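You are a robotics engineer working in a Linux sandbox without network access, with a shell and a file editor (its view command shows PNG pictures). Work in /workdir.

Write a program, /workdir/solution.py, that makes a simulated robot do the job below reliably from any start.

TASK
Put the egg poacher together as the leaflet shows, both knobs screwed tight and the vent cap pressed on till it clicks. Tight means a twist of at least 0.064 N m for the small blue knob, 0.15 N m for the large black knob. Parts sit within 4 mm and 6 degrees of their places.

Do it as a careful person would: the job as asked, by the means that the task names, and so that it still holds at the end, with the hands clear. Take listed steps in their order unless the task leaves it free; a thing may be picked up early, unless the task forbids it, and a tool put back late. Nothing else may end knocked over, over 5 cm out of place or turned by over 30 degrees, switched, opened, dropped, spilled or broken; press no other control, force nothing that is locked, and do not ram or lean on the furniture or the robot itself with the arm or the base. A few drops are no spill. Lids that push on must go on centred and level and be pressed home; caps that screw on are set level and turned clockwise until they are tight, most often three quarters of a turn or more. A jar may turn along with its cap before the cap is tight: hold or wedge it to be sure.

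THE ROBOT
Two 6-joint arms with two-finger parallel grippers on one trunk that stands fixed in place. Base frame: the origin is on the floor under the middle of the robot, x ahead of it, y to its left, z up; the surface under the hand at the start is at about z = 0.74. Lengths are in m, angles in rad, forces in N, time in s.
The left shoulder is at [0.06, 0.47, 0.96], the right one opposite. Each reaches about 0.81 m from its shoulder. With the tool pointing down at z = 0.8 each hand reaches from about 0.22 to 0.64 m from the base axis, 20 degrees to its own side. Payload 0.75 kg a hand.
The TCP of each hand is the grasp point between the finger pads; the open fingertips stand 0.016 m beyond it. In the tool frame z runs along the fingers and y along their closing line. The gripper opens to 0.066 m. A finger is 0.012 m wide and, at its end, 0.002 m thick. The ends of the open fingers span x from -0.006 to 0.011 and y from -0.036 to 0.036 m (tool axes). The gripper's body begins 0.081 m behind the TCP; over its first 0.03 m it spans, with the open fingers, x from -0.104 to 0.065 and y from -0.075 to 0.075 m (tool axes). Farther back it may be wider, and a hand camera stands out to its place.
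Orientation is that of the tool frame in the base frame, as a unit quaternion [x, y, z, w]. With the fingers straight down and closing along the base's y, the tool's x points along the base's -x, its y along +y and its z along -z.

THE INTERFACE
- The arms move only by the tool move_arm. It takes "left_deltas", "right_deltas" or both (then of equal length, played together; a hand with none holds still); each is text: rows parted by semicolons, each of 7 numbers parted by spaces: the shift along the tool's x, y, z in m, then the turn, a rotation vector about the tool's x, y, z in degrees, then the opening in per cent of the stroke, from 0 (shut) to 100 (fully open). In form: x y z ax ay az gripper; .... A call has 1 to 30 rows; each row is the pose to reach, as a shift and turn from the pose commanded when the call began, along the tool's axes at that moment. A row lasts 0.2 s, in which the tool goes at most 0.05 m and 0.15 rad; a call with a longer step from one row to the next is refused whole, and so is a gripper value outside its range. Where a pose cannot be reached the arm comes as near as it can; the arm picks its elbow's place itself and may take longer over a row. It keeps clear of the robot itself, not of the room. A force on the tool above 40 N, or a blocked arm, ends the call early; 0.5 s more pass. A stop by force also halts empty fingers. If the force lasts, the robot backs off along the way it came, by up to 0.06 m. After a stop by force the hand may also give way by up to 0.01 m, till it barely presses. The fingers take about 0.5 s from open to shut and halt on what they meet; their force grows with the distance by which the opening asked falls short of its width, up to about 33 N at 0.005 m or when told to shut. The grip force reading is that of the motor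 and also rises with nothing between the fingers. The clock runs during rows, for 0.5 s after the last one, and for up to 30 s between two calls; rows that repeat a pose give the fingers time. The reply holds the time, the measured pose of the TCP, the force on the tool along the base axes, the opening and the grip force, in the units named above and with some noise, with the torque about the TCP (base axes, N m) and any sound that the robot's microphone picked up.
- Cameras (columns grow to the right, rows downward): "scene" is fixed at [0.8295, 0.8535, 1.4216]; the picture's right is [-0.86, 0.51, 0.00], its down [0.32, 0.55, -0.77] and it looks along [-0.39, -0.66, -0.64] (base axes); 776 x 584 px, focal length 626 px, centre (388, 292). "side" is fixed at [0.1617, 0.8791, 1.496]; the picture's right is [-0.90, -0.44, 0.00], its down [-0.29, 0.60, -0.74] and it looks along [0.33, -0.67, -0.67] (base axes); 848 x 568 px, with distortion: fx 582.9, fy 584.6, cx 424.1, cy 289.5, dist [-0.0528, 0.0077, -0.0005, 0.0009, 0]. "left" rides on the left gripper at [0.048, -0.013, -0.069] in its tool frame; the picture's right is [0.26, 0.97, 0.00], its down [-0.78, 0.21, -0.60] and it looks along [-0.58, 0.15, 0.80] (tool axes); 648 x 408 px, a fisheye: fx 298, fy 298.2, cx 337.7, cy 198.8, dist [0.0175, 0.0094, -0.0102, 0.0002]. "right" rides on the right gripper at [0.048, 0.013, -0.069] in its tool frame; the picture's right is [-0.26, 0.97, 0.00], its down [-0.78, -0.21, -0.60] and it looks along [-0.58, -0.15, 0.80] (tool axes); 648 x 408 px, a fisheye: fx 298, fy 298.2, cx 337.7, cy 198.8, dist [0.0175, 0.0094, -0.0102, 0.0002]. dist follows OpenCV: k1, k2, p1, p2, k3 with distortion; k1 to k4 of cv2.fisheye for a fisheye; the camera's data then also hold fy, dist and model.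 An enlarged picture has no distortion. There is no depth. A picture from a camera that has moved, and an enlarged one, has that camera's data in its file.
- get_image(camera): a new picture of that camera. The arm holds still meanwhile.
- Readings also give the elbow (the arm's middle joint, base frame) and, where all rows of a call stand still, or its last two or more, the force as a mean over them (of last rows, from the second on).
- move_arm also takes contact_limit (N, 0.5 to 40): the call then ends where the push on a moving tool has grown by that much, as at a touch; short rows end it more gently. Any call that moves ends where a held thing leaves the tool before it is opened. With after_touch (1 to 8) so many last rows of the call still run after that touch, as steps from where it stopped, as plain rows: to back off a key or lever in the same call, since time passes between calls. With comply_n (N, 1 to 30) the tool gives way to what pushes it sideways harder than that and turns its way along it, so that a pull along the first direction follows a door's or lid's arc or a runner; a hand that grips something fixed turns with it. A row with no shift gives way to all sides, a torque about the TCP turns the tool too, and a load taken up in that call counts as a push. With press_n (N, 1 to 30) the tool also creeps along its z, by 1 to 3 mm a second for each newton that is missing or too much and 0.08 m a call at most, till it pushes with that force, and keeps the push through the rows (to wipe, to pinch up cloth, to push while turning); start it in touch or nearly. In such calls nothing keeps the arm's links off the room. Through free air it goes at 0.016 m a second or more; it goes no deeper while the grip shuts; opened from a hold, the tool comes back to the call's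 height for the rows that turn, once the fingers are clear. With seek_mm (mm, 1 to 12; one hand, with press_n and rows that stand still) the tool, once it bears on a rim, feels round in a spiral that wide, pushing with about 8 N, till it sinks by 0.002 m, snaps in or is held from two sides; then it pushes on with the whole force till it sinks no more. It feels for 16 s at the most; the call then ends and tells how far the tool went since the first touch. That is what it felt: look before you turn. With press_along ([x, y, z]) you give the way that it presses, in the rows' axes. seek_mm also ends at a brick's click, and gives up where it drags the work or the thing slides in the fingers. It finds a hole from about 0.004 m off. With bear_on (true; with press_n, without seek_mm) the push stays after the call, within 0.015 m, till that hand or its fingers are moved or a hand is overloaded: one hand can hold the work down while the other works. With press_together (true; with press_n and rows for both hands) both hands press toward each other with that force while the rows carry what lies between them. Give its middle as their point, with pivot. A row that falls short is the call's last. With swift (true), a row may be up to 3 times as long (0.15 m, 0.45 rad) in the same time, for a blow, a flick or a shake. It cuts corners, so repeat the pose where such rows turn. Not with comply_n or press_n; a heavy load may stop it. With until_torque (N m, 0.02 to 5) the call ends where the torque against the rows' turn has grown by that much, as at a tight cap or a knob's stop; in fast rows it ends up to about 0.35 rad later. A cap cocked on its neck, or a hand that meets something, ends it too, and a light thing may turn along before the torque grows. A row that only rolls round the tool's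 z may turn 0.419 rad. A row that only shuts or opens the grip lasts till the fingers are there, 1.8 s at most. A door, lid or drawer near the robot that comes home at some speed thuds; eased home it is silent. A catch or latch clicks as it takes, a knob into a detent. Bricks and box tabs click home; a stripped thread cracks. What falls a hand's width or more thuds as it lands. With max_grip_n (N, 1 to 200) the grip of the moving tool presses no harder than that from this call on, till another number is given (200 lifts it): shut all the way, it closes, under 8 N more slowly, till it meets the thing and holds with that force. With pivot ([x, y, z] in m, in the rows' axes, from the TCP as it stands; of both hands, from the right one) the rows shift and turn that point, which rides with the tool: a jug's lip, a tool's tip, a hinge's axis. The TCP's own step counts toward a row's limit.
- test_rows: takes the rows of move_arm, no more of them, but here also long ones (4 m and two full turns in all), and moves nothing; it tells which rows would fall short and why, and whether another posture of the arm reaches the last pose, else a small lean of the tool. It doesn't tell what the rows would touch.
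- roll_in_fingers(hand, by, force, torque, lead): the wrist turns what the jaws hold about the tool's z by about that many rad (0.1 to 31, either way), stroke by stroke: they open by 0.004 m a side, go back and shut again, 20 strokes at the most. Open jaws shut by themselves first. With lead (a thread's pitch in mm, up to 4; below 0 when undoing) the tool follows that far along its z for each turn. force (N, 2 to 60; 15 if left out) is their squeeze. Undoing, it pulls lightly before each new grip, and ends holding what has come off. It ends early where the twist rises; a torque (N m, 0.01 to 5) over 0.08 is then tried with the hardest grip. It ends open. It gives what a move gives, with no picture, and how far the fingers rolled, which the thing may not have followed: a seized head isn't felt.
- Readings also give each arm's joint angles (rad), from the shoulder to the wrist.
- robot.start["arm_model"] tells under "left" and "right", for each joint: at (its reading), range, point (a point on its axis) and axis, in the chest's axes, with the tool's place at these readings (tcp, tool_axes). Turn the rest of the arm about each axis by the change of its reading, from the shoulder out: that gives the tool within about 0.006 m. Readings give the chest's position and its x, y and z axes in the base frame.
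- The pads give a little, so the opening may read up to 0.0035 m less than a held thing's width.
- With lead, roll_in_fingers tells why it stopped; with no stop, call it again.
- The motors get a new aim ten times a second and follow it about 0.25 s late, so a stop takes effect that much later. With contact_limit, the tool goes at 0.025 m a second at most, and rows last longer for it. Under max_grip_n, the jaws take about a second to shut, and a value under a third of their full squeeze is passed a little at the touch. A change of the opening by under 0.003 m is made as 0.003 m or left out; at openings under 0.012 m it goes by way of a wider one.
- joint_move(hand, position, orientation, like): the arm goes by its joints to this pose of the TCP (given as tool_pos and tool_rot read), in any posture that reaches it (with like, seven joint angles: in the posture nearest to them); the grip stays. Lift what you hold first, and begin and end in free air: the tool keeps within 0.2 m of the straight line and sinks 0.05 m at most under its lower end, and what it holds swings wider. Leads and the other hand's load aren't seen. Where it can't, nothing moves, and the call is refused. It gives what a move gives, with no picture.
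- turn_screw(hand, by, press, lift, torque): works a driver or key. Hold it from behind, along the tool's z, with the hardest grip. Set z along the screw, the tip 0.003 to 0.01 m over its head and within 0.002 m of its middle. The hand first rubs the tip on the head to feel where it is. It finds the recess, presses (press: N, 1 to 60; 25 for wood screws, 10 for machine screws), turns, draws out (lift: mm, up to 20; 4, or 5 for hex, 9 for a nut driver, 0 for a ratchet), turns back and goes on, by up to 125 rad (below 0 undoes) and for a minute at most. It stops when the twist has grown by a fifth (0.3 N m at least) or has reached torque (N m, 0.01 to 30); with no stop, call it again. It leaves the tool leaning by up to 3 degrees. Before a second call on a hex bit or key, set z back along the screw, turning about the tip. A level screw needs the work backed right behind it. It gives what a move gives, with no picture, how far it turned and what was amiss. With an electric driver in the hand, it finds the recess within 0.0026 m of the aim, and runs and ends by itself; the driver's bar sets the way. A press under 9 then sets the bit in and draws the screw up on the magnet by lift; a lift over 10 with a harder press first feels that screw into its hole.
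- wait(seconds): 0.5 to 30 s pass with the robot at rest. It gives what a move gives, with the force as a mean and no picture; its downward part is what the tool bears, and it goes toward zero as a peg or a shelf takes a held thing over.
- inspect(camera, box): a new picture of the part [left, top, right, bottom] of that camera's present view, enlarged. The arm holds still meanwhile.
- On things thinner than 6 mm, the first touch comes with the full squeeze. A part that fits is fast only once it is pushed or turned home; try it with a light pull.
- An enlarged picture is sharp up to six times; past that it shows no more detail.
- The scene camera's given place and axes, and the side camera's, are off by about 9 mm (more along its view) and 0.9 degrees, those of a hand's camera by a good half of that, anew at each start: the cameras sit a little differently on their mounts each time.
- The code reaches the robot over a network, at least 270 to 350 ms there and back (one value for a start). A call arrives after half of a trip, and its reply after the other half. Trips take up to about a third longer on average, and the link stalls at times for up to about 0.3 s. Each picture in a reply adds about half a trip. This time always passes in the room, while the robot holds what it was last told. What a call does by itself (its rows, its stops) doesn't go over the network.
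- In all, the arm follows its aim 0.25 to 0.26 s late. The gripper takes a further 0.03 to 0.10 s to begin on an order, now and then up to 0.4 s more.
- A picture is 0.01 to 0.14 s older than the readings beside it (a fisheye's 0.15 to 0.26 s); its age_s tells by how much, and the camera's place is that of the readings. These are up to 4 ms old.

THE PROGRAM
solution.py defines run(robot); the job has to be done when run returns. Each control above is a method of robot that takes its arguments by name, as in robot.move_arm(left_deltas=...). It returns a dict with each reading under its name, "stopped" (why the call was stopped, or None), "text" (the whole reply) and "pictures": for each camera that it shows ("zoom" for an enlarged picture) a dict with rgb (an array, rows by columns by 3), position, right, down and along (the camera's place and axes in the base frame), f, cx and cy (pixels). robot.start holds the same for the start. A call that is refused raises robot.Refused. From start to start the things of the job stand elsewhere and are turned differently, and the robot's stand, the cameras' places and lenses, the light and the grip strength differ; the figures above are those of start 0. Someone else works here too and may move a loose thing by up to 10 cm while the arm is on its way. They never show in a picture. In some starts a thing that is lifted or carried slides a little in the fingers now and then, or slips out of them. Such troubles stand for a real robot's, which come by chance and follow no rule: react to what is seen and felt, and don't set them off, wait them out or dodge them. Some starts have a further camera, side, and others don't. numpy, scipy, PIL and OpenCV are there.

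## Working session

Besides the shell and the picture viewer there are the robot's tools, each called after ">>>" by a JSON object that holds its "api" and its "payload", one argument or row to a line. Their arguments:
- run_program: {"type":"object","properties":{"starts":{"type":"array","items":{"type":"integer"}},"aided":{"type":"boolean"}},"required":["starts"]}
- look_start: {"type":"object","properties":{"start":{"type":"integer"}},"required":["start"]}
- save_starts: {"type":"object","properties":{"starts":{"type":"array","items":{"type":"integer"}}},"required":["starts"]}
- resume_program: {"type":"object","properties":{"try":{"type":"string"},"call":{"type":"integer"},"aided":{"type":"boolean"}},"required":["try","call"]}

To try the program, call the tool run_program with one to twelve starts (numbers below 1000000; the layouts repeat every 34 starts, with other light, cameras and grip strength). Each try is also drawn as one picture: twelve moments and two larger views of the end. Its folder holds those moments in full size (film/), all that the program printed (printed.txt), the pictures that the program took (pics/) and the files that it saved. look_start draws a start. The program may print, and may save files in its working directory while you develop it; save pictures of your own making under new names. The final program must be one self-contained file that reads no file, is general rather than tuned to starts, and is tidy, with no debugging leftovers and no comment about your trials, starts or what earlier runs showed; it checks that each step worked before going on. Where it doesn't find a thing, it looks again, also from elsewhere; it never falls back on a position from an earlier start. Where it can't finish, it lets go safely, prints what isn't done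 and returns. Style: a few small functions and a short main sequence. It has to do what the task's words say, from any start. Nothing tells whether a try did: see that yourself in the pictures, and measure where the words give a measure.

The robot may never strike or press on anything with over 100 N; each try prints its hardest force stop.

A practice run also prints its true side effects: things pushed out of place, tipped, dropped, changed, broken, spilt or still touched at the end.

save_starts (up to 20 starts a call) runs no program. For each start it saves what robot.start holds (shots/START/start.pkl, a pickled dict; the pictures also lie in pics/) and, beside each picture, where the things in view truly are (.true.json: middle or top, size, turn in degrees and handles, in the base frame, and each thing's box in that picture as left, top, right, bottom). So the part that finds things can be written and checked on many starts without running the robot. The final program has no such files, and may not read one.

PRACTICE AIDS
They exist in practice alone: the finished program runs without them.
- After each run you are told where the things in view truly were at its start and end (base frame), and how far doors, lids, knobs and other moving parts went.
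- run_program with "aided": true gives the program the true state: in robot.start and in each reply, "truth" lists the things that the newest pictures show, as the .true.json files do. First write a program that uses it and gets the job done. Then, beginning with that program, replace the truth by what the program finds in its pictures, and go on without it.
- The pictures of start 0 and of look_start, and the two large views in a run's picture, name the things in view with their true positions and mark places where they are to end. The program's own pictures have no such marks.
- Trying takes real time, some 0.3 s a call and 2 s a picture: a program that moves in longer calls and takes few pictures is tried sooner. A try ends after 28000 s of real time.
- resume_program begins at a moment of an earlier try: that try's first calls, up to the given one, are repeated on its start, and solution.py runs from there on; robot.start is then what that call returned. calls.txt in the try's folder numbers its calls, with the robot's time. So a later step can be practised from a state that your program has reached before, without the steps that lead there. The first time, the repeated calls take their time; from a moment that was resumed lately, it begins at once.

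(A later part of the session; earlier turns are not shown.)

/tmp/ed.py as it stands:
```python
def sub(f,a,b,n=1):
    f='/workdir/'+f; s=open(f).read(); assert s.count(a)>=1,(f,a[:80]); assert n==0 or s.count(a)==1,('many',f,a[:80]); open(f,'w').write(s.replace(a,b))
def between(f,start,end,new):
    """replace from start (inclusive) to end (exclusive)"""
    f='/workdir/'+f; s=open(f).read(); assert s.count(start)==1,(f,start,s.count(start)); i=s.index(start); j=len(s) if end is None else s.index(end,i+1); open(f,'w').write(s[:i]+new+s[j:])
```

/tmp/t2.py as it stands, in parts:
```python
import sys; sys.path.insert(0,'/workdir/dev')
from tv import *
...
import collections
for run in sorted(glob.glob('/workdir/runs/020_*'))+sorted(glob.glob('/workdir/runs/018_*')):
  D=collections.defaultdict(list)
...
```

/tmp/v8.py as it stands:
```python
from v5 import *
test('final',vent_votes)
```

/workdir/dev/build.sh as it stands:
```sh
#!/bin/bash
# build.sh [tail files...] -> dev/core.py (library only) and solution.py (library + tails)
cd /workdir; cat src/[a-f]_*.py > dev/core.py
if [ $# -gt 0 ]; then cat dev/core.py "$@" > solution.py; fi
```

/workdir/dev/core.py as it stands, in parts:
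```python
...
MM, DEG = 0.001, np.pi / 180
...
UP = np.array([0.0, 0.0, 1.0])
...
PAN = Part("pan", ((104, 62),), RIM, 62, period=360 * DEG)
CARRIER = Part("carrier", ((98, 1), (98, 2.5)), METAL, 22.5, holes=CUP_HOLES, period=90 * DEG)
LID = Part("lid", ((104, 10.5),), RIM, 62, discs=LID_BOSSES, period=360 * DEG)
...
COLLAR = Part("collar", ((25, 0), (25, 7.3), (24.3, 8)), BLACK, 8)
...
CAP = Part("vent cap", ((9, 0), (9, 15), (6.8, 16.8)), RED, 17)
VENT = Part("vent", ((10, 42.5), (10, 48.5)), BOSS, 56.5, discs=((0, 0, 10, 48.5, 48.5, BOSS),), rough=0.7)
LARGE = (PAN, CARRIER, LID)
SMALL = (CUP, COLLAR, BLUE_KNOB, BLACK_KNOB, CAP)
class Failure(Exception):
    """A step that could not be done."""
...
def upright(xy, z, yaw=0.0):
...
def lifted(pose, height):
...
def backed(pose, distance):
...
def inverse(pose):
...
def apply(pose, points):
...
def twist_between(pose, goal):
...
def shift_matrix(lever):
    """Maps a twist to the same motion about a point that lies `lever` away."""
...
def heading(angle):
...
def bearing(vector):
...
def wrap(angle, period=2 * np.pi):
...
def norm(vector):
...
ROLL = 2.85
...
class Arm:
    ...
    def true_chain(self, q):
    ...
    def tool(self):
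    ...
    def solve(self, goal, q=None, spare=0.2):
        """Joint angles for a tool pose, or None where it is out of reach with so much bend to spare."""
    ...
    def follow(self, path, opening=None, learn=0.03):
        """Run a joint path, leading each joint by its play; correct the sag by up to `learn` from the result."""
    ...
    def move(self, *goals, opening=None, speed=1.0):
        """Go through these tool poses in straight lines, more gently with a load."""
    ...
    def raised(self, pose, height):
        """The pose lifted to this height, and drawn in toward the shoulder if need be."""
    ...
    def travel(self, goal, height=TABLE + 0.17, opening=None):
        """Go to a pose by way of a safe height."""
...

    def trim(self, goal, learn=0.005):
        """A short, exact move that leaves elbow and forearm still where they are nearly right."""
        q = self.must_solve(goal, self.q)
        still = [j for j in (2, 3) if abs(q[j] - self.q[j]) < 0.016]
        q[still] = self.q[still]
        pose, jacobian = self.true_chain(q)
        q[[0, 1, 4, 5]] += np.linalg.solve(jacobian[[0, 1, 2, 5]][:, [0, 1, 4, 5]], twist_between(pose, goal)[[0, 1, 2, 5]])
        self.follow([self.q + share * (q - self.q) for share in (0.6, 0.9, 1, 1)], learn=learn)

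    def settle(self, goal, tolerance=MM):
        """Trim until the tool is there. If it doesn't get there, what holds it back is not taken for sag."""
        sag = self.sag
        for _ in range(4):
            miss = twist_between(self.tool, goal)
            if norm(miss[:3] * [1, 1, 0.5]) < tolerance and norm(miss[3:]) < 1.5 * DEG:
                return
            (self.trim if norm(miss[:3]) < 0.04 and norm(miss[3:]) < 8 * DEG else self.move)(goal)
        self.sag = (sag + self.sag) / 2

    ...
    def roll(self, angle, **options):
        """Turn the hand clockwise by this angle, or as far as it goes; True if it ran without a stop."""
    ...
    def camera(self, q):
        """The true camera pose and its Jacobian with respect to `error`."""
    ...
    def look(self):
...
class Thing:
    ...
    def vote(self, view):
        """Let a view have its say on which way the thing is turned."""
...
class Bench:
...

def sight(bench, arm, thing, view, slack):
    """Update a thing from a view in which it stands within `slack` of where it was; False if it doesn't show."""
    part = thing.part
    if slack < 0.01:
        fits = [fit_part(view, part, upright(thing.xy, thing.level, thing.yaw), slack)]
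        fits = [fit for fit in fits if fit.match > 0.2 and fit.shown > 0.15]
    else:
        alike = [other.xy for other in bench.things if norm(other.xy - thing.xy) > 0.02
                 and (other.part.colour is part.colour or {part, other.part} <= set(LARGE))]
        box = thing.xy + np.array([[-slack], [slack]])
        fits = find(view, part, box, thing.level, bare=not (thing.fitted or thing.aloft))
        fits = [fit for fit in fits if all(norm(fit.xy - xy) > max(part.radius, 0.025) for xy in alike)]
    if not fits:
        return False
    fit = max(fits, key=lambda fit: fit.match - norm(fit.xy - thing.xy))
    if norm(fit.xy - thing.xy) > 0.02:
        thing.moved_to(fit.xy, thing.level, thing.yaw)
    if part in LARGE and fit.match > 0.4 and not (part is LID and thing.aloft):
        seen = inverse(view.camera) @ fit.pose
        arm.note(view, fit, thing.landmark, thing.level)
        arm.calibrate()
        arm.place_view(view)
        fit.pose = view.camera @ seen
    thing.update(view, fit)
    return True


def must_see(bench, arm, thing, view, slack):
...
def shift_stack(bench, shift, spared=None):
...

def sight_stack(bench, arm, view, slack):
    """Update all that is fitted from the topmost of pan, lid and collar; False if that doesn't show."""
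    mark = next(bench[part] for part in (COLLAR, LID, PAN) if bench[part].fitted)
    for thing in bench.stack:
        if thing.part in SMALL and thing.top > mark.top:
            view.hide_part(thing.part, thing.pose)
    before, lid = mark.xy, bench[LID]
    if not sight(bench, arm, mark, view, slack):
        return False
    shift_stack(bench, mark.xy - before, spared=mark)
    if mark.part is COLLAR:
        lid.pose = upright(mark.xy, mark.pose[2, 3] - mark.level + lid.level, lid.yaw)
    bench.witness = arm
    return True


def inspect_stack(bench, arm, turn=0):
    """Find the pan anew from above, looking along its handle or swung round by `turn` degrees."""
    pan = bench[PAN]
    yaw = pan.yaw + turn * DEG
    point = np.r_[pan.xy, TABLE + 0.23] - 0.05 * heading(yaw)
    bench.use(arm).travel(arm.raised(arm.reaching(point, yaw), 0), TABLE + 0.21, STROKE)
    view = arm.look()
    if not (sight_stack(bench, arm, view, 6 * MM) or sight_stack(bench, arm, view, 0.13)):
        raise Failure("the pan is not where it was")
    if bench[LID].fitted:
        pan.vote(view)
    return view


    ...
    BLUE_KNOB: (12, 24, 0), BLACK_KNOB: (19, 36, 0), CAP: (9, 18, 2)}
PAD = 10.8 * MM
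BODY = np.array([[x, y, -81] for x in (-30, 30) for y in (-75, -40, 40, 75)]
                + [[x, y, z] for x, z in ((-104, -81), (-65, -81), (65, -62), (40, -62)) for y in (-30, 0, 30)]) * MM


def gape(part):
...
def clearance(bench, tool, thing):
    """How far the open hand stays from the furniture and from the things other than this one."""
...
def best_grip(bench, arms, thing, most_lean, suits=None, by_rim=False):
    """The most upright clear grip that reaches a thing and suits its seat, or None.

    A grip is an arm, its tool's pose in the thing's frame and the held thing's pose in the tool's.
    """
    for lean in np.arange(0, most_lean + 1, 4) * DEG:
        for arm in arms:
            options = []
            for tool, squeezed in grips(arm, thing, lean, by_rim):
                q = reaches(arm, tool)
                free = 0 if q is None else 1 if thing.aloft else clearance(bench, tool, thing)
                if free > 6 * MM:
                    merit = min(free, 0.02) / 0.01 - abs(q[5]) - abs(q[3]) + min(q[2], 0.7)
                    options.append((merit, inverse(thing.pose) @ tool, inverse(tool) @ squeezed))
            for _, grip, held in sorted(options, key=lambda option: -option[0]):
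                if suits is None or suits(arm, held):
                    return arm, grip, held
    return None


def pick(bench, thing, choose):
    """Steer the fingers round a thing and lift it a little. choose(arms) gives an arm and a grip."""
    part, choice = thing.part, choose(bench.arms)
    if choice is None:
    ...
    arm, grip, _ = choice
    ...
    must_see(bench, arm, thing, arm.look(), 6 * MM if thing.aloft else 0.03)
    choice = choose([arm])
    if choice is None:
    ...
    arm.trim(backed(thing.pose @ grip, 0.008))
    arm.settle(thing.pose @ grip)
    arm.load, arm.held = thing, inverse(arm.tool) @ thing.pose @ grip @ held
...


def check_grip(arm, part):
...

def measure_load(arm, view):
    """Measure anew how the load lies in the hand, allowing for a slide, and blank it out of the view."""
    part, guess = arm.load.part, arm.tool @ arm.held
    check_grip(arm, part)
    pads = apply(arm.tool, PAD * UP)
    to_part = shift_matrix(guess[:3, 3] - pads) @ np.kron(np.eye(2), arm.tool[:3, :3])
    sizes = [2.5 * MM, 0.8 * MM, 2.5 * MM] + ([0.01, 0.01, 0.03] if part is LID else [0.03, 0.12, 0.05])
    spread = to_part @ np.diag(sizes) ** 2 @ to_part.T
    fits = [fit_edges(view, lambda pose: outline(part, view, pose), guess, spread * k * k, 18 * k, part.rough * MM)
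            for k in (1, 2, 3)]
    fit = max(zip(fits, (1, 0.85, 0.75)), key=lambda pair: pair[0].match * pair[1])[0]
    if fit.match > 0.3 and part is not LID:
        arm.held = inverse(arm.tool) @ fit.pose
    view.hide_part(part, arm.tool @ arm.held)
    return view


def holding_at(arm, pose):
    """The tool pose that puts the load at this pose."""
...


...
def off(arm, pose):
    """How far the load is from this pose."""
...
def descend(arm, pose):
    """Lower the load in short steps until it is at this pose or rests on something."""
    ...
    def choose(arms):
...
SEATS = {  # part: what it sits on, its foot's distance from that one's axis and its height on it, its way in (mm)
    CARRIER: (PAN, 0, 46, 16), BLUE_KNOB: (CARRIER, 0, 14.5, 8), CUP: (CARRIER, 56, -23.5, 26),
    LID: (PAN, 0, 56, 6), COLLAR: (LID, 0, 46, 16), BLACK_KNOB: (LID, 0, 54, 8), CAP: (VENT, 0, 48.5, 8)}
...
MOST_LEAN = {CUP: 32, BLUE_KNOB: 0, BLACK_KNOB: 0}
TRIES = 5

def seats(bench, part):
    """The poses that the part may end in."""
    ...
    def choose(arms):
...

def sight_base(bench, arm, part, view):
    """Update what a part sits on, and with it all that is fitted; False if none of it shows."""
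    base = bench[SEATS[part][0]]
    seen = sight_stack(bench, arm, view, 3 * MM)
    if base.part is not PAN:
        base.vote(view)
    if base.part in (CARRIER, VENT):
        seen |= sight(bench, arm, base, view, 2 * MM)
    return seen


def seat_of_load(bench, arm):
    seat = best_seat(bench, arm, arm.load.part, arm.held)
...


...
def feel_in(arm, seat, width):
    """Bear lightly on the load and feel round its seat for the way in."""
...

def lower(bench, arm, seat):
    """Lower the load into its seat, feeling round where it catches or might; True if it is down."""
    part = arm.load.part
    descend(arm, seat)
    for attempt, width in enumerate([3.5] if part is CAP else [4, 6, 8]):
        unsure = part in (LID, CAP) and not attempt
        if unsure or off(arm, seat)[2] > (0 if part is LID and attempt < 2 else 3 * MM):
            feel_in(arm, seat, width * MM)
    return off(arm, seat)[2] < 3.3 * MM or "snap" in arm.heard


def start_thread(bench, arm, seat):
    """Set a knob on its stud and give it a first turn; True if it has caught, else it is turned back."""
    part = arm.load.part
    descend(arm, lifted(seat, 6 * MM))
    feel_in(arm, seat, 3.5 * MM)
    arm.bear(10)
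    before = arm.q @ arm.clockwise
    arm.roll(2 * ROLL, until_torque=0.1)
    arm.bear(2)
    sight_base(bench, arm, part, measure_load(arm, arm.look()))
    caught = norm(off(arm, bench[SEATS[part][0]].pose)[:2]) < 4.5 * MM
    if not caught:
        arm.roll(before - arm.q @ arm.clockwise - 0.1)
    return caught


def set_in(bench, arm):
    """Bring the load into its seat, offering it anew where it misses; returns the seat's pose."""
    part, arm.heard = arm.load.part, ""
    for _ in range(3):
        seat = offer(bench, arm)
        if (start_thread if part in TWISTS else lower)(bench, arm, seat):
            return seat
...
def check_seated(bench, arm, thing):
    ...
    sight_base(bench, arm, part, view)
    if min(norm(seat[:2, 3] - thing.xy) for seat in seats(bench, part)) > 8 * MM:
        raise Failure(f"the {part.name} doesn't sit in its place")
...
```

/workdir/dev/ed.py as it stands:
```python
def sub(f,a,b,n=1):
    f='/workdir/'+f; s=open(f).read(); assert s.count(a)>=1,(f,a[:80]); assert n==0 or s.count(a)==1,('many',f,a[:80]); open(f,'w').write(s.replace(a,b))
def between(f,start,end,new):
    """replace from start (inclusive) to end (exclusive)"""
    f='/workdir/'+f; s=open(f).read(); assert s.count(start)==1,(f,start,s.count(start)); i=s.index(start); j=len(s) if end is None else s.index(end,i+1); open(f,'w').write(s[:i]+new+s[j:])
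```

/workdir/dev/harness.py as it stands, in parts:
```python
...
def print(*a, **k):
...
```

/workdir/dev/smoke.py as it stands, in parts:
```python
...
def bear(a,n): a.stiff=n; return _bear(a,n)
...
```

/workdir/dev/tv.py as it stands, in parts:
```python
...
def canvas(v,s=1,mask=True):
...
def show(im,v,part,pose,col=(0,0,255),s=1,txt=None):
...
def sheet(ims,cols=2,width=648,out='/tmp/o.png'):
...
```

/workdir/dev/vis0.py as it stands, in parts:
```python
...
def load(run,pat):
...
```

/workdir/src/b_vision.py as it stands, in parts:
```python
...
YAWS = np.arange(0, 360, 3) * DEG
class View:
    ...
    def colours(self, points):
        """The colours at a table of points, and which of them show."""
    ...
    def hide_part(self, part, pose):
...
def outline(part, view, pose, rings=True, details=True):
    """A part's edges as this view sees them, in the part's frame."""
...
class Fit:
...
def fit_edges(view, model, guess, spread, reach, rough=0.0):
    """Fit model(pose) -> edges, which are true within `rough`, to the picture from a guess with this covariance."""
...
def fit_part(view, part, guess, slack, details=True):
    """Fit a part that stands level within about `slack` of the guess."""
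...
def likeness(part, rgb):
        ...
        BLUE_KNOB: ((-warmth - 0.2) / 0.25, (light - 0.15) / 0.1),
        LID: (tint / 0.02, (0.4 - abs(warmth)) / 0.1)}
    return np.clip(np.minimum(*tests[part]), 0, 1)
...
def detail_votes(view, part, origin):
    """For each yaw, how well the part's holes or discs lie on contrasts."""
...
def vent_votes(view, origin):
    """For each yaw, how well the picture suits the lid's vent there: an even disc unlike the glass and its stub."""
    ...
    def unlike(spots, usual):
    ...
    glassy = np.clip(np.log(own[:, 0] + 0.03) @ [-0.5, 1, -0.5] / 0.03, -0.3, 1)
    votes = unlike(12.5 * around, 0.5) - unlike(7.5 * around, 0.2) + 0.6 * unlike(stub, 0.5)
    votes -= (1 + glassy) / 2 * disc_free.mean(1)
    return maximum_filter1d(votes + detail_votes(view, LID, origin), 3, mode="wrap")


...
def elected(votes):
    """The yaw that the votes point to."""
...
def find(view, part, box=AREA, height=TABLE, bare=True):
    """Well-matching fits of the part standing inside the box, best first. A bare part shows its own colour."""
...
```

```bash
cd /workdir; export OMP_NUM_THREADS=1; cat > /tmp/e2.py <<'EOF'
import sys; sys.path.insert(0,'/workdir/dev')
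from ed import *
A,B,C,D,E,F=['src/%s.py'%n for n in ('a_head','b_vision','c_arm','d_bench','e_handling','f_task')]
sub(B,'''    votes = unlike(12.5 * around, 0.5) - unlike(7.5 * around, 0.2) + 0.6 * unlike(stub, 0.5)
    votes -= (1 + glassy) / 2 * disc_free.mean(1)
    return maximum_filter1d(votes + detail_votes(view, LID, origin), 3, mode="wrap")
''','''    votes = unlike(12.5 * around, 0.5) - unlike(7.5 * around, 0.2) + 0.6 * unlike(stub, 0.5) - (1 + glassy) / 2
    return maximum_filter1d((votes + detail_votes(view, LID, origin)) * disc_free.mean(1), 3, mode="wrap")
''')
sub(B,'LID: (tint / 0.02, (0.4 - abs(warmth)) / 0.1)}','LID: ((tint + 0.012) / 0.02, (0.17 - abs(warmth - 0.18)) / 0.04)}')
EOF
python3 /tmp/e2.py; bash dev/build.sh; cd /tmp; python3 v8.py & sed -i "s/+sorted(glob.glob('\/workdir\/runs\/018_\*'))/+sorted(glob.glob('\/workdir\/runs\/017_*'))/" t2.py; python3 /tmp/t2.py; wait
```

```text
start105 l car w0.20 t-0.031 f0.98/0.15 | r lid w0.08 t0.028 f0.68/0.68 | l pan w0.27 t-0.019 f0.97/0.01 | r pan w0.21 t-0.030 f0.98/0.07
start109 l car w0.22 t-0.031 f0.98/0.09 | r lid w0.10 t0.018 f0.73/0.73 | r pan w0.23 t-0.035 f0.97/0.03
start111 l car w0.24 t-0.023 f0.98/0.13 | r lid w0.09 t0.013 f0.58/0.58 | r pan w0.28 t-0.036 f0.97/0.00
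start114 l car w0.15 t-0.015 f0.98/0.05 | r lid w0.08 t0.020 f0.74/0.74 | r pan w0.16 t-0.018 f0.98/0.06
start117 l car w0.15 t-0.020 f0.98/0.06 | r car w0.17 t-0.027 f0.97/0.05 | r lid w0.08 t0.013 f0.66/0.66 | r pan w0.23 t-0.025 f0.97/0.03
start119 l car w0.18 t-0.013 f0.97/0.12 | r lid w0.06 t0.018 f0.72/0.72 | l pan w0.22 t-0.015 f0.97/0.05 | r pan w0.20 t-0.019 f0.97/0.02
start122 l car w0.21 t-0.023 f0.95/0.03 | r lid w0.08 t0.024 f0.73/0.73 | l pan w0.20 t-0.028 f0.97/0.04
start124 l car w0.22 t-0.018 f0.81/0.03 | r lid w0.14 t0.000 f0.48/0.48 | l pan w0.21 t-0.021 f0.98/0.00
start128 l car w0.18 t-0.031 f0.98/0.02 | r lid w0.10 t0.015 f0.73/0.73 | r pan w0.21 t-0.036 f0.98/0.01
start129 l car w0.15 t-0.019 f0.97/0.14 | r lid w0.07 t0.019 f0.66/0.66 | r pan w0.18 t-0.025 f0.98/0.13
start132 l car w0.20 t-0.032 f0.98/0.05 | r lid w0.11 t0.022 f0.79/0.79 | r pan w0.23 t-0.031 f0.98/0.00
start133 l car w0.19 t-0.023 f0.95/0.12 | r lid w0.06 t0.025 f0.64/0.64 | r pan w0.20 t-0.027 f0.98/0.01
7_start0 l car w0.21 t-0.036 f0.98/0.02 | r lid w0.10 t0.027 f0.71/0.71 | r pan w0.25 t-0.040 f0.97/0.01
7_start1 l car w0.18 t-0.034 f0.98/0.03 | r lid w0.12 t0.019 f0.71/0.71 | l pan w0.24 t-0.027 f0.97/0.04
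_start10 l car w0.25 t-0.029 f0.98/0.04 | r lid w0.09 t0.022 f0.80/0.80 | l pan w0.23 t-0.029 f0.97/0.04 | r pan w0.32 t-0.032 f0.97/0.02
_start13 l car w0.23 t-0.037 f0.98/0.04 | r lid w0.12 t0.016 f0.71/0.71 | l pan w0.26 t-0.028 f0.97/0.02 | r pan w0.26 t-0.039 f0.98/0.00
_start16 l car w0.26 t-0.038 f0.98/0.01 | r lid w0.09 t0.027 f0.65/0.65 | l pan w0.25 t-0.038 f0.97/0.00 | r pan w0.25 t-0.027 f0.98/0.02
7_start2 l car w0.20 t-0.032 f0.98/0.11 | r lid w0.11 t0.025 f0.73/0.73 | r pan w0.26 t-0.032 f0.98/0.05
_start21 l car w0.22 t-0.019 f0.98/0.09 | r lid w0.06 t0.023 f0.69/0.69 | r pan w0.22 t-0.027 f0.97/0.06
_start23 l car w0.18 t-0.026 f0.98/0.08 | r lid w0.06 t0.024 f0.72/0.72 | r pan w0.24 t-0.026 f0.98/0.03
_start27 l car w0.19 t-0.025 f0.98/0.06 | r lid w0.10 t0.016 f0.74/0.74 | r pan w0.22 t-0.029 f0.98/0.01
_start30 l car w0.22 t-0.022 f0.98/0.06 | r car w0.27 t-0.027 f0.95/0.06 | r lid w0.10 t0.016 f0.68/0.68 | r pan w0.27 t-0.029 f0.98/0.00
_start32 l car w0.15 t-0.017 f0.98/0.04 | r lid w0.08 t0.016 f0.69/0.69 | l pan w0.16 t-0.017 f0.98/0.08
7_start5 l car w0.21 t-0.033 f0.98/0.02 | r lid w0.10 t0.016 f0.71/0.71 | r pan w0.25 t-0.040 f0.98/0.00
179
final | n 110 wrong 6 err [1.1 3.3] true [10 29 66] false [ 0 15 30] | n 123 wrong 1 err [0.7 2.1] true [43 60 87] false [ 0 29 43]
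```

```bash
cd /tmp; export OMP_NUM_THREADS=1; cat > v9.py <<'EOF'
from v2 import *
ims=[]
rng=np.random.default_rng(0)
for r,v,lid in W:
    p=apply(lid,np.array([56,0,48.5])*MM); o=lid[:3,3]+np.r_[rng.normal(0,.0008,2),0]
    vis=v.colours(p+.01*heading(YAWS[::10])[None])[1].mean()
    vt=vent_votes(v,o); e=np.degrees(wrap(elected(vt)-bearing(lid[:,0]))); far=abs(wrap(YAWS-bearing(lid[:,0])))>.25
    if vis>.7 and abs(e)>5:
        print(r['s'],r['n'],r['load'] and r['load'][0],'vis %.2f e %.0f true %.2f false %.2f'%(vis,e,vt[~far].max(),vt[far].max()),'dist %.2f'%norm(p-v.camera[:3,3]))
        im=canvas(v); show(im,v,LID,lid); show(im,v,LID,upright(o,o[2],elected(vt)),(0,255,0)); ims.append((f"{r['s']}_{r['n']}",im))
sheet(ims[:6])
EOF
python3 v9.py
```

```text
179
105 516 black knob vis 1.00 e -150 true 0.10 false -0.00 dist 0.15
111 438 black knob vis 0.75 e 9 true 0.18 false -0.00 dist 0.12
114 491 black knob vis 1.00 e -141 true 0.13 false -0.00 dist 0.17
129 718 None vis 1.00 e 60 true 0.13 false 0.38 dist 0.21
132 514 black knob vis 1.00 e 48 true 0.09 false -0.00 dist 0.14
132 518 black knob vis 1.00 e 8 true 0.10 false -0.00 dist 0.12
```

View /tmp/o.png

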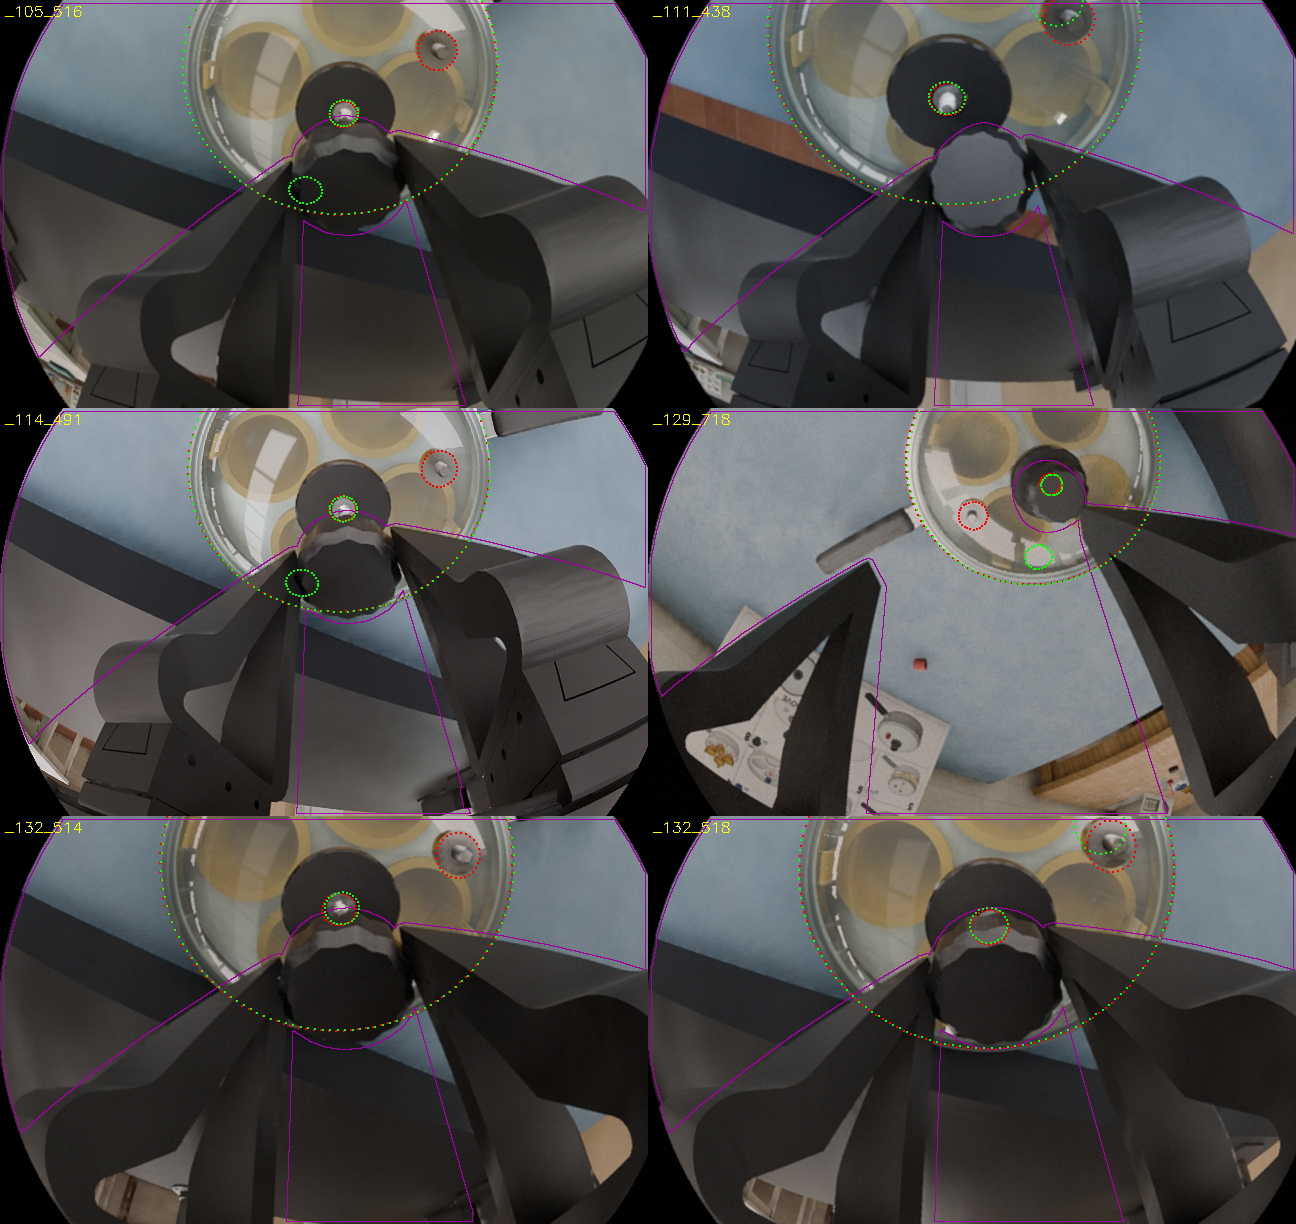

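```bash
cd /workdir; export OMP_NUM_THREADS=1; cat > /tmp/e3.py <<'EOF'
import sys; sys.path.insert(0,'/workdir/dev')
from ed import *
A,B,C,D,E,F=['src/%s.py'%n for n in ('a_head','b_vision','c_arm','d_bench','e_handling','f_task')]
sub(B,'''disc_free.mean(1), 3, mode="wrap")''','''disc_free.mean(1), 3, mode="wrap").clip(-0.1)''')
between(C,'    def trim(','    def settle(','''    def trim(self, goal, learn=0.005):
        """A short, exact move that leaves elbow and forearm still where they are nearly right."""
        q = self.solve(goal, self.q, spare=0)
        q = self.q.copy() if q is None else q
        still = [j for j in (2, 3) if abs(q[j] - self.q[j]) < 0.016]
        q[still] = self.q[still]
        pose, jacobian = self.true_chain(q)
        slope, miss = jacobian[np.ix_([0, 1, 2, 5], [0, 1, 4, 5])], twist_between(pose, goal)[[0, 1, 2, 5]]
        q[[0, 1, 4, 5]] += np.linalg.solve(slope.T @ slope + 5e-4 * np.eye(4), slope.T @ miss)
        self.follow([self.q + share * (q - self.q) for share in (0.6, 0.9, 1, 1)], learn=learn)

''')
between(D,'def sight(bench','    if not fits:','''def sight(bench, arm, thing, view, slack, least=0.15):
    """Update a thing from a view in which it stands within `slack` of where it was; False if too little shows."""
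    part, far = thing.part, slack > 0.01
    fit = fit_part(view, part, upright(thing.xy, thing.level, thing.yaw), min(slack, 6 * MM))
    fits = [fit] if fit.match > (0.45 if far else 0.2) and fit.shown > (0.45 if far else least) else []
    if far:
        alike = [other.xy for other in bench.things if norm(other.xy - thing.xy) > 0.02
                 and (other.part.colour is part.colour or {part, other.part} <= set(LARGE))]
        box = thing.xy + np.array([[-slack], [slack]])
        fits += [fit for fit in find(view, part, box, thing.level, bare=not (thing.fitted or thing.aloft))
                 if all(norm(fit.xy - xy) > max(part.radius, 0.025) for xy in alike)]
''')
between(D,'def sight_stack(','def inspect_stack(','''def sight_stack(bench, arm, view, slack):
    """Update all that is fitted from the rim of the pan or the lid, then from the collar; False if neither shows."""
    rim, collar = bench[LID if bench[LID].fitted else PAN], bench[COLLAR]
    for thing in bench.stack:
        if thing.part in SMALL and thing.top > rim.top:
            view.hide_part(thing.part, thing.pose)
    seen = False
    for mark, within, least in [(rim, slack, 0.15)] + [(collar, 2 * MM, 0.35)] * collar.fitted:
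        before = mark.xy
        if sight(bench, arm, mark, view, within, least):
            shift_stack(bench, mark.xy - before, spared=mark)
            bench.witness, seen = arm, True
    return seen


''')
EOF
python3 /tmp/e3.py; bash dev/build.sh; cd /tmp; python3 v8.py; grep -n "sight . lid\|sight . collar" /workdir/runs/020_start105/log.txt | head -40
```

```text
179
final | n 110 wrong 1 err [1.  1.9] true [10 29 66] false [ 0 15 30] | n 123 wrong 0 err [0.8 1.8] true [43 60 87] false [ 0 29 43]
224:[405]  sight r lid slack 30 True m 0.67 s 0.70 err [ 4.4  1.1 -0.3] yaw -0 votes 2.41
225:[407]  sight r lid slack 5 True m 0.51 s 0.70 err [ 4.4  1.2 -0.6] yaw -0 votes 3.24
226:[409]  sight r lid slack 2 True m 0.48 s 0.64 err [ 4.8  1.3 -0.4] yaw -0 votes 3.95
233:[421]  sight r lid slack 130 True m 0.74 s 0.80 err [ 4.1  1.4 -0.2] yaw -1 votes 4.91
234:[423]  sight r lid slack 130 True m 0.60 s 0.81 err [ 4.1  2.1 -0.1] yaw -1 votes 5.77
235:[425]  sight r lid slack 130 True m 0.65 s 0.81 err [ 4.   1.4 -0. ] yaw -1 votes 6.66
238:[431]  sight r lid slack 30 True m 0.67 s 0.77 err [4.1 1.7 0.1] yaw -1 votes 7.56
239:[433]  sight r lid slack 5 True m 0.52 s 0.70 err [ 3.9  1.5 -0.4] yaw -1 votes 8.27
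240:[435]  sight r lid slack 2 True m 0.50 s 0.64 err [ 4.2  1.6 -0.2] yaw -1 votes 8.92
256:[465]  sight r lid slack 3 True m 0.36 s 0.70 err [ 3.9 -0.3 -2.2] yaw -1 votes -0.15
260:[467]  sight r collar slack 30 True m 0.86 s 1.00 err [5.4 0.6 0.8] 
261:[469]  sight r collar slack 5 True m 0.85 s 1.00 err [5.4 0.5 1.3] 
262:[471]  sight r collar slack 2 True m 0.79 s 1.00 err [5.3 0.6 1.6] 
266:[479]  sight r lid slack 3 True m 0.42 s 0.50 err [ 3.4  0.1 -1.8] yaw -2 votes 0.07
268:[484]  sight r lid slack 3 True m 0.42 s 0.50 err [ 3.1  0.2 -2. ] yaw -0 votes 0.54
274:[499]  sight r collar slack 3 True m 0.80 s 1.00 err [ 4.1  1.1 -1.5] 
275:[499]  sight r lid slack 3 True m 0.57 s 0.59 err [ 3.3 -0.6 -1.5] yaw -1 votes 0.26
284:[516]  sight r collar slack 3 True m 0.76 s 0.65 err [ 2.8  1.  -1.4] 
286:[521]  sight r collar slack 3 True m 0.85 s 0.58 err [ 2.6  1.  -1.6] 
296:[533]  sight r collar slack 3 True m 0.80 s 0.50 err [ 2.9  0.3 -0.9] 
302:[538]  sight r collar slack 3 True m 0.76 s 0.60 err [ 3.1  0.5 -1.1] 
315:[597]  sight r collar slack 6 True m 0.64 s 0.62 err [ 3.   0.5 -0.1] 
316:[597]  sight r collar slack 3 True m 0.66 s 0.60 err [ 3.   0.5 -0.1] 
317:[599]  sight r collar slack 6 True m 0.64 s 0.62 err [ 3.1  0.5 -0.8] 
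318:[599]  sight r collar slack 3 True m 0.64 s 0.62 err [ 3.2  0.5 -0.8] 
320:[601]  sight r collar slack 3 True m 0.56 s 0.60 err [ 2.3  1.  -1.2] 
324:[619]  sight r collar slack 6 True m 0.65 s 0.62 err [ 3.9  0.3 -0.4] 
325:[619]  sight r collar slack 3 True m 0.65 s 0.62 err [ 3.9  0.3 -0.4] 
326:[621]  sight r collar slack 6 True m 0.72 s 0.62 err [ 4.1  0.1 -0.8] 
327:[621]  sight r collar slack 3 True m 0.71 s 0.62 err [ 4.1  0.1 -0.8] 
337:[638]  sight r collar slack 3 False m 0.00 s 0.00 err [ 4.1  0.1 -0.8] 
340:[641]  sight r collar slack 3 False m 0.19 s 0.17 err [ 4.1  0.1 -0.8] 
351:[657]  sight r collar slack 3 True m 0.72 s 0.62 err [ 4.   0.7 -0.6] 
```

```bash
cd /workdir; export OMP_NUM_THREADS=1; cat > /tmp/e4.py <<'EOF'
import sys; sys.path.insert(0,'/workdir/dev')
from ed import *
A,B,C,D,E,F=['src/%s.py'%n for n in ('a_head','b_vision','c_arm','d_bench','e_handling','f_task')]
between(F,'def sight_base(','def seat_of_load(','''def sight_base(bench, arm, part, view):
    """Update what a part sits on, and with it all that is fitted; False if the view doesn't tell where that is."""
    base = bench[SEATS[part][0]]
    seen = sight_stack(bench, arm, view, 3 * MM)
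    if base.part is CARRIER:
        base.vote(view)
        return sight(bench, arm, base, view, 2 * MM) or seen
    return sight(bench, arm, base, view, 3 * MM, 0.35) if base.part is VENT else seen


''')
sub(E,'''PAD = 10.8 * MM
''','''PAD = 10.8 * MM
SHIFTS = (  # how a load may shift in the hand: along and about the tool's axes, downward, and the match it must gain
    ((1, 0.4, 1), (0.01, 0.01, 0.01), 0, 0), ((1, 0.4, 1), (0.01, 0.01, 0.01), 5, 0.03),
    ((2.5, 0.8, 2.5), (0.03, 0.12, 0.05), 0, 0.06), ((6, 2, 6), (0.07, 0.3, 0.12), 0, 0.15))
''')
between(E,'def measure_load(','def holding_at(','''def measure_load(arm, view):
    """Measure anew how the load lies in the hand, allowing for a slide, and blank it out of the view."""
    part, guess = arm.load.part, arm.tool @ arm.held
    check_grip(arm, part)
    to_part = shift_matrix(guess[:3, 3] - apply(arm.tool, PAD * UP)) @ np.kron(np.eye(2), arm.tool[:3, :3])
    best = 0.3
    for along, about, down, cost in SHIFTS * (part is not LID):
        spread = to_part @ np.diag([*np.multiply(along, MM), *about]) ** 2 @ to_part.T + np.diag(np.eye(6)[2] * down * MM) ** 2
        fit = fit_edges(view, lambda pose: outline(part, view, pose), guess, spread, 4 + 6 * max(*along, down), part.rough * MM)
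        if fit.match - cost > best:
            best, arm.held = fit.match - cost, inverse(arm.tool) @ fit.pose
    view.hide_part(part, arm.tool @ arm.held)
    return view


''')
between(E,'    choice = choose([arm])','    arm.settle(thing.pose @ grip)','''    _, grip, held = choose([arm]) or choice
    if arm.solve(thing.pose @ grip, spare=0.1) is None:
        raise Failure(f"the {part.name} is out of reach now")
    arm.travel(arm.raised(backed(thing.pose @ grip, 0.045), 0), above[2, 3])
    must_see(bench, arm, thing, arm.look(), 5 * MM)
    arm.move(backed(thing.pose @ grip, 0.025), opening=gape(part))
    sight(bench, arm, thing, arm.look(), 2 * MM, 0.25)
    arm.trim(backed(thing.pose @ grip, 0.01))
''')
sub(E,'''                free = 0 if q is None else 1 if thing.aloft else clearance(bench, tool, thing)
                if free > 6 * MM:
''','''                free = 0 if q is None else 1 if thing.aloft else clearance(bench, tool, thing)
                if free > 6 * MM and (thing.part in SMALL or q[2] > 0.55):
''')
between(F,'def lower(','def set_in(','''def lower(bench, arm, seat):
    """Lower the load into its seat, feeling round where it catches or might; True if it is down."""
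    part = arm.load.part
    down = (2.2 if part is CAP else 3.2) * MM
    descend(arm, seat)
    for attempt, width in enumerate([3.5, 5] if part is CAP else [4, 6, 8]):
        unsure = part in (LID, CAP) and not attempt
        if unsure or off(arm, seat)[2] > (0 if part is LID and attempt < 2 else down):
            feel_in(arm, seat, width * MM)
    return off(arm, seat)[2] < down or "snap" in arm.heard


def start_thread(bench, arm, seat):
    """Set a knob on its stud and give it a first turn; True if it has caught, else it is turned back."""
    part = arm.load.part
    descend(arm, lifted(seat, 6 * MM))
    feel_in(arm, seat, 3.5 * MM)
    if off(arm, seat)[2] > 8.5 * MM:
        feel_in(arm, seat, 6 * MM)
    if off(arm, seat)[2] > 10 * MM:
        return False
    arm.bear(10)
    before = arm.q @ arm.clockwise
    arm.roll(2 * ROLL, until_torque=0.1)
    arm.bear(2)
    sight_base(bench, arm, part, measure_load(arm, arm.look()))
    caught = norm(off(arm, bench[SEATS[part][0]].pose)[:2]) < 4.5 * MM
    if not caught:
        arm.roll(before - arm.q @ arm.clockwise - 0.1)
    return caught


''')
sub(F,'for seat in seats(bench, part)) > 8 * MM:','for seat in seats(bench, part)) > (14 if part is LID else 8) * MM:')
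sub(F,'TRIES = 5','TRIES = 8')
EOF
python3 /tmp/e4.py; bash dev/build.sh; cat dev/mockall.sh; cat dev/smoke.py | head -70; for r in runs/020_*; do echo $r; grep -h "SAID\|held thing\|leaves\|thud" $r/log.txt | cut -c1-220; done
```

```text
cd /workdir; export OMP_NUM_THREADS=1; a=${1:-0}
timeout 400 python3 dev/mock.py $(seq $((a+17)) $((a+33))) > /tmp/m2.txt 2>&1 &
timeout 400 python3 dev/mock.py $(seq $a $((a+16))) > /tmp/m1.txt 2>&1; wait; cat /tmp/m1.txt /tmp/m2.txt | sed 's/>l:cup(1) //g; s/ looks//' | cut -c1-${2:-300}
"""Run solution.py on a kinematic fake robot with the vision run for real a few times but its results faked."""
import sys,os,pickle,collections,time; sys.path.insert(0,'/workdir/dev')
import numpy as np, types
from layouts import layout
S=types.ModuleType('S'); sys.modules['S']=S; exec(compile(open('/workdir/solution.py').read(),'solution.py','exec'),S.__dict__)
os.makedirs('/tmp/smoke',exist_ok=True); os.chdir('/tmp/smoke'); open('log.txt','w').close()
i=int(sys.argv[1]); start=pickle.load(open(f'/workdir/shots/{i}/start.pkl','rb'))
import glob; L=pickle.load(open(sorted(glob.glob(f'/workdir/runs/018_start{i}/log.pkl'))[0],'rb')); start['truth']=L[0][2]['truth']
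P=dict(pan=S.PAN,carrier=S.CARRIER,lid=S.LID,cup=S.CUP,collar=S.COLLAR,blue=S.BLUE_KNOB,black=S.BLACK_KNOB,cap=S.CAP)
B=[]; _init=S.Bench.__init__
def init(s,r): _init(s,r); B.append(s)
S.Bench.__init__=init
class Robot:
    class Refused(Exception): pass
    def __init__(s): s.start=start; s.now={k:v for k,v in start.items() if k!='pictures'}; s.turns=0; s.bears=0; s.t=0
    def move_arm(s,**k):
        h='left' if 'left_deltas' in k else 'right'; a=getattr(B[0],h); rows=np.array([r.split() for r in k[h+'_deltas'].split(';')],float); assert len(rows)<=30 and (rows[:,6]>=0).all() and (rows[:,6]<=100.001).all()
        d=np.diff(np.vstack([np.zeros(7),rows]),axis=0); m=3 if k.get('swift') else 1; assert S.norm(d[:,:3]).max()<.05*m
        q=a.q; half=a.play(a.wanted[-1])/2
        for c in a.wanted: c=2*c-a.holding(c)+a.sag+.003; q=c-np.clip(c-q,-half,half)
        if getattr(a,'stiff',0): q=np.r_[a.q[:5],q[5]]
        J=np.zeros(7); J[S.JOINTS]=q; w=rows[-1,6]/100*S.STROKE
        if w==0: w=S.GRIPS[a.load.part][1]*1e-3 if a.load else .036
        s.t+=.2*len(rows)+.85; stop=None
        if 'until_torque' in k: s.turns+=1; stop='torque' if s.turns%10 in(9,0) else None
        s.now.update({h+'_joint angles':J,h+'_tool_pos':a.chain(q)[0][:3,3],h+'_opening':w,'stopped':stop,'text':'','heard':'snap' if a.stiff>22 else '','time_s':s.t}); return dict(s.now)
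    def get_image(s,camera):
        a=getattr(B[0],camera); c=a.chain(a.q)[0]@a.stated_mount; p=dict(start['pictures'][camera]); p.update(position=c[:3,3],right=c[:3,0],down=c[:3,1],along=c[:3,2])
        return {'pictures':{camera:p},'truth':start['truth']}
    def wait(s,seconds): return dict(s.now)
_send=S.Arm.send
def send(a,commands,*x,**k): a.wanted=np.array(commands); return _send(a,commands,*x,**k)
S.Arm.send=send; _bear=S.Arm.bear
def bear(a,n): a.stiff=n; return _bear(a,n)
S.Arm.bear=bear; S.Arm.stiff=0; _fo=S.Arm.follow
def follow(a,*x,**k): a.stiff=0; return _fo(a,*x,**k)
S.Arm.follow=follow
count=collections.Counter()
def fake(name,result,key=lambda *a,**k:0,times=1):
    real=getattr(S,name)
    def f(*a,**k):
        tag=(name,sys._getframe(1).f_code.co_name,key(*a,**k)); count[tag]+=1
        if count[tag]<=times: real(*a,**k)
        r=result(*a,**k)
        if name=='fit_edges' and hasattr(S,'remember'): S.remember(r)
        return r
    setattr(S,name,f)
true=lambda:[S.Thing(P[n],S.upright(c,S.TABLE,y)) for n,c,y in layout(i) if n in P]
mk=lambda pose:S.Fit(pose.copy(),np.eye(6)*1e-6,1,.8,.2)
fake('fit_edges',lambda v,m,g,*a,**k:mk(g),times=4)
fake('find',lambda v,part,box=S.AREA,height=S.TABLE,*a,**k:[mk(t.pose) for t in (B[0].things or true()) if t.part is part and (t.xy>box[0]).all() and (t.xy<box[1]).all()],lambda v,part,*a,**k:part.name)
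fake('yaw_votes',lambda *a:np.zeros(len(S.YAWS)),lambda v,part,o:part.name)
fake('identify',lambda *a:true())
g=np.stack(np.meshgrid(*(np.arange(*s,.01) for s in S.AREA.T),indexing='ij'),-1).reshape(-1,2)
fake('map_table',lambda *a:(g,np.minimum(g[:,0]-.195,.72-g[:,0])))
S.cv2=types.SimpleNamespace(**{**{k:getattr(S.cv2,k) for k in dir(S.cv2)},'imwrite':lambda *a:0})
t=time.time(); r=Robot(); S.run(r); print('smoke ended, robot time %.0f, cpu %.0f'%(r.t,time.time()-t))
runs/020_start105
[416]   ! heard: thud stopped in row 7 (right hand): the held thing left the tool; the commanded pose is now the measured one
[416] SAID Trying again, as the right arm was stopped: stopped in row 7 (right hand): the held thing left the tool; the commanded pose is now the measured one. @ persist>install>set_in>offer>carry>travel>move>follow
[670] SAID The egg poacher is put together. @ 
runs/020_start109
[625] SAID The egg poacher is put together. @ 
runs/020_start111
[470] SAID Trying again, as a pose is out of the right arm's reach. @ persist>install>set_in>start_thread>descend>trim>must_solve
[471]   ! heard: thud stopped in row 30 (right hand): the held thing left the tool; the commanded pose is now the measured one
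[471] SAID Trying again, as the right arm was stopped: stopped in row 30 (right hand): the held thing left the tool; the commanded pose is now the measured one. @ persist>free_hand>put_down>carry>travel>move>follow
[514] SAID Trying again, as the black knob is not as it was. @ persist>install>fetch>pick>must_see
[555] SAID Trying again, as the black knob is not as it was. @ persist>install>fetch>pick>must_see
[596] SAID Trying again, as the black knob is not as it was. @ persist>install>fetch>pick>must_see
[596] SAID Not done, as the black knob could not be handled. Not fitted: black knob, vent cap. @ run>assemble>persist
runs/020_start114
[57]   ! stopped in row 7 (left hand): the held thing left the tool; the commanded pose is now the measured one
[57] SAID Trying again, as the left arm was stopped: stopped in row 7 (left hand): the held thing left the tool; the commanded pose is now the measured one. @ persist>install>set_in>offer>carry>travel>move>follow
[361] SAID Trying again, as the lid is not as it was. @ persist>install>fetch>pick>must_see
[387] SAID Trying again, as the right arm was stopped: stopped in row 4 (right hand): the force on the tool passed its limit at 40 N (the readings are from after the stop); the commanded pose is now the measured one. @ p
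[388] SAID Trying again, as the right arm was stopped: stopped in row 8 (right hand): the force on the tool passed its limit at 40 N (the readings are from after the stop); the commanded pose is now the measured one. @ p
[389] SAID Trying again, as the right arm was stopped: stopped in row 8 (right hand): the force on the tool passed its limit at 40 N (the readings are from after the stop); the commanded pose is now the measured one. @ p
[647] SAID Trying again, as the lid doesn't line up with the handle. @ persist>fasten
[748] SAID Trying again, as the lid doesn't line up with the handle. @ persist>fasten
[852] SAID Trying again, as the lid doesn't line up with the handle. @ persist>fasten
[957] SAID Trying again, as the lid doesn't line up with the handle. @ persist>fasten
[1054] SAID Trying again, as the lid doesn't line up with the handle. @ persist>fasten
[1054] SAID Not done, as the black knob could not be handled. Not fitted: vent cap. @ run>assemble>persist
runs/020_start117
[114] SAID Trying again, as the blue knob is not as it was. @ persist>install>fetch>set_aside>pick>must_see
[123] SAID Trying again, as the blue knob is not as it was. @ persist>install>fetch>set_aside>pick>must_see
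[132] SAID Trying again, as the blue knob is not as it was. @ persist>install>fetch>set_aside>pick>must_see
[141] SAID Trying again, as the blue knob is not as it was. @ persist>install>fetch>set_aside>pick>must_see
[150] SAID Trying again, as the blue knob is not as it was. @ persist>install>fetch>set_aside>pick>must_see
[150] SAID Not done, as the blue knob could not be handled. Not fitted: cup, collar, cup, lid, cup, cup, black knob, blue knob, vent cap. @ run>assemble>persist
runs/020_start119
[34] SAID Trying again, as the blue knob is not as it was. @ persist>set_aside>pick>must_see
[349] SAID Trying again, as a pose is out of the left arm's reach. @ persist>install>set_in>offer>settle>trim>must_solve
[682] SAID Trying again, as the vent doesn't show. @ persist>install>set_in>offer
[736] SAID Trying again, as the vent cap doesn't sit in its place. @ persist>install>check_seated
[750] SAID Trying again, as the vent cap is not as it was. @ persist>install>fetch>pick>must_see
[810] SAID The egg poacher is put together. @ 
runs/020_start122
[75]   ! stopped in row 4 (left hand): the held thing left the tool; the commanded pose is now the measured one
[75] SAID Trying again, as the left arm was stopped: stopped in row 4 (left hand): the held thing left the tool; the commanded pose is now the measured one. @ persist>install>set_in>lower>descend>trim>follow
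[113] SAID Trying again, as the carrier is nowhere in sight. @ persist>search
[150] SAID Trying again, as the carrier is nowhere in sight. @ persist>search
[187] SAID Trying again, as the carrier is nowhere in sight. @ persist>search
[224] SAID Trying again, as the carrier is nowhere in sight. @ persist>search
[224] SAID Not done, as the carrier could not be handled. Not fitted: black knob, collar, carrier, cup, blue knob, cup, lid, cup, cup, vent cap. @ run>assemble>persist
runs/020_start124
[343]   ! stopped in row 8 (left hand): the held thing left the tool; the commanded pose is now the measured one
[343] SAID Trying again, as the left arm was stopped: stopped in row 8 (left hand): the held thing left the tool; the commanded pose is now the measured one. @ persist>install>fetch>set_aside>put_down>carry>travel>move>f
[354] SAID Trying again, as the cup is not as it was. @ persist>install>fetch>set_aside>pick>must_see
[425] SAID Trying again, as the lid is not as it was. @ persist>install>fetch>pick>must_see
[468] SAID Trying again, as the lid is not as it was. @ persist>install>fetch>pick>must_see
[511] SAID Trying again, as the lid is not as it was. @ persist>install>fetch>pick>must_see
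[554] SAID Trying again, as the lid is not as it was. @ persist>install>fetch>pick>must_see
[597] SAID Trying again, as the lid is not as it was. @ persist>install>fetch>pick>must_see
[597] SAID Not done, as the lid could not be handled. Not fitted: black knob, collar, vent cap, lid. @ run>assemble>persist
runs/020_start128
[144] SAID Trying again, as the pan is not where it was. @ persist>install>fetch>inspect_stack
[292] SAID Trying again, as the cup is not as it was. @ persist>install>fetch>pick>must_see
[406] SAID Trying again, as the cup is not in the hand. @ persist>install>fetch>set_aside>pick>close_on>check_grip
[511] SAID Trying again, as the lid doesn't sit in its place. @ persist>install>check_seated
[740] SAID The egg poacher is put together. @ 
runs/020_start129
[344] SAID Trying again, as a pose is out of the left arm's reach. @ persist>install>fetch>set_aside>pick>settle>trim>must_solve
[355] SAID Trying again, as the cup is out of reach now. @ persist>install>fetch>pick
[366] SAID Trying again, as the cup is out of reach now. @ persist>install>fetch>pick
[377] SAID Trying again, as the cup is out of reach now. @ persist>install>fetch>pick
[713]   ! heard: thud
[715] SAID Trying again, as the vent cap is not as it was. @ persist>install>check_seated>must_see
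[800] SAID Trying again, as the left arm was stopped: stopped in row 3 (left hand): the force on the tool passed its limit at 40 N (the readings are from after the stop); the commanded pose is now the measured one. @ per
[821] SAID Trying again, as the vent cap is not as it was. @ persist>install>fetch>pick>must_see
[832] SAID Trying again, as the vent cap is not as it was. @ persist>install>fetch>pick>must_see
[861] SAID Trying again, as the vent doesn't show. @ persist>install>set_in>offer
[861] SAID Not done, as the vent cap could not be handled. Not fitted: vent cap. @ run>assemble>persist
runs/020_start132
[33] SAID Trying again, as the blue knob is not as it was. @ persist>set_aside>pick>must_see
[348] SAID Trying again, as a pose is out of the left arm's reach. @ persist>install>fetch>set_aside>put_down>settle>trim>must_solve
[664] SAID The egg poacher is put together. @ 
runs/020_start133
[290] SAID Trying again, as the cup is out of reach now. @ persist>install>fetch>pick
[607] SAID Trying again, as the vent cap is not as it was. @ persist>install>check_seated>must_see
[683] SAID Trying again, as the vent doesn't show. @ persist>install>set_in>offer
[743] SAID Trying again, as the vent doesn't show. @ persist>install>set_in>offer
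[803] SAID Trying again, as the vent doesn't show. @ persist>install>set_in>offer
[856] SAID Trying again, as the vent doesn't show. @ persist>install>set_in>offer
[856] SAID Not done, as the vent cap could not be handled. Not fitted: vent cap. @ run>assemble>persist
```

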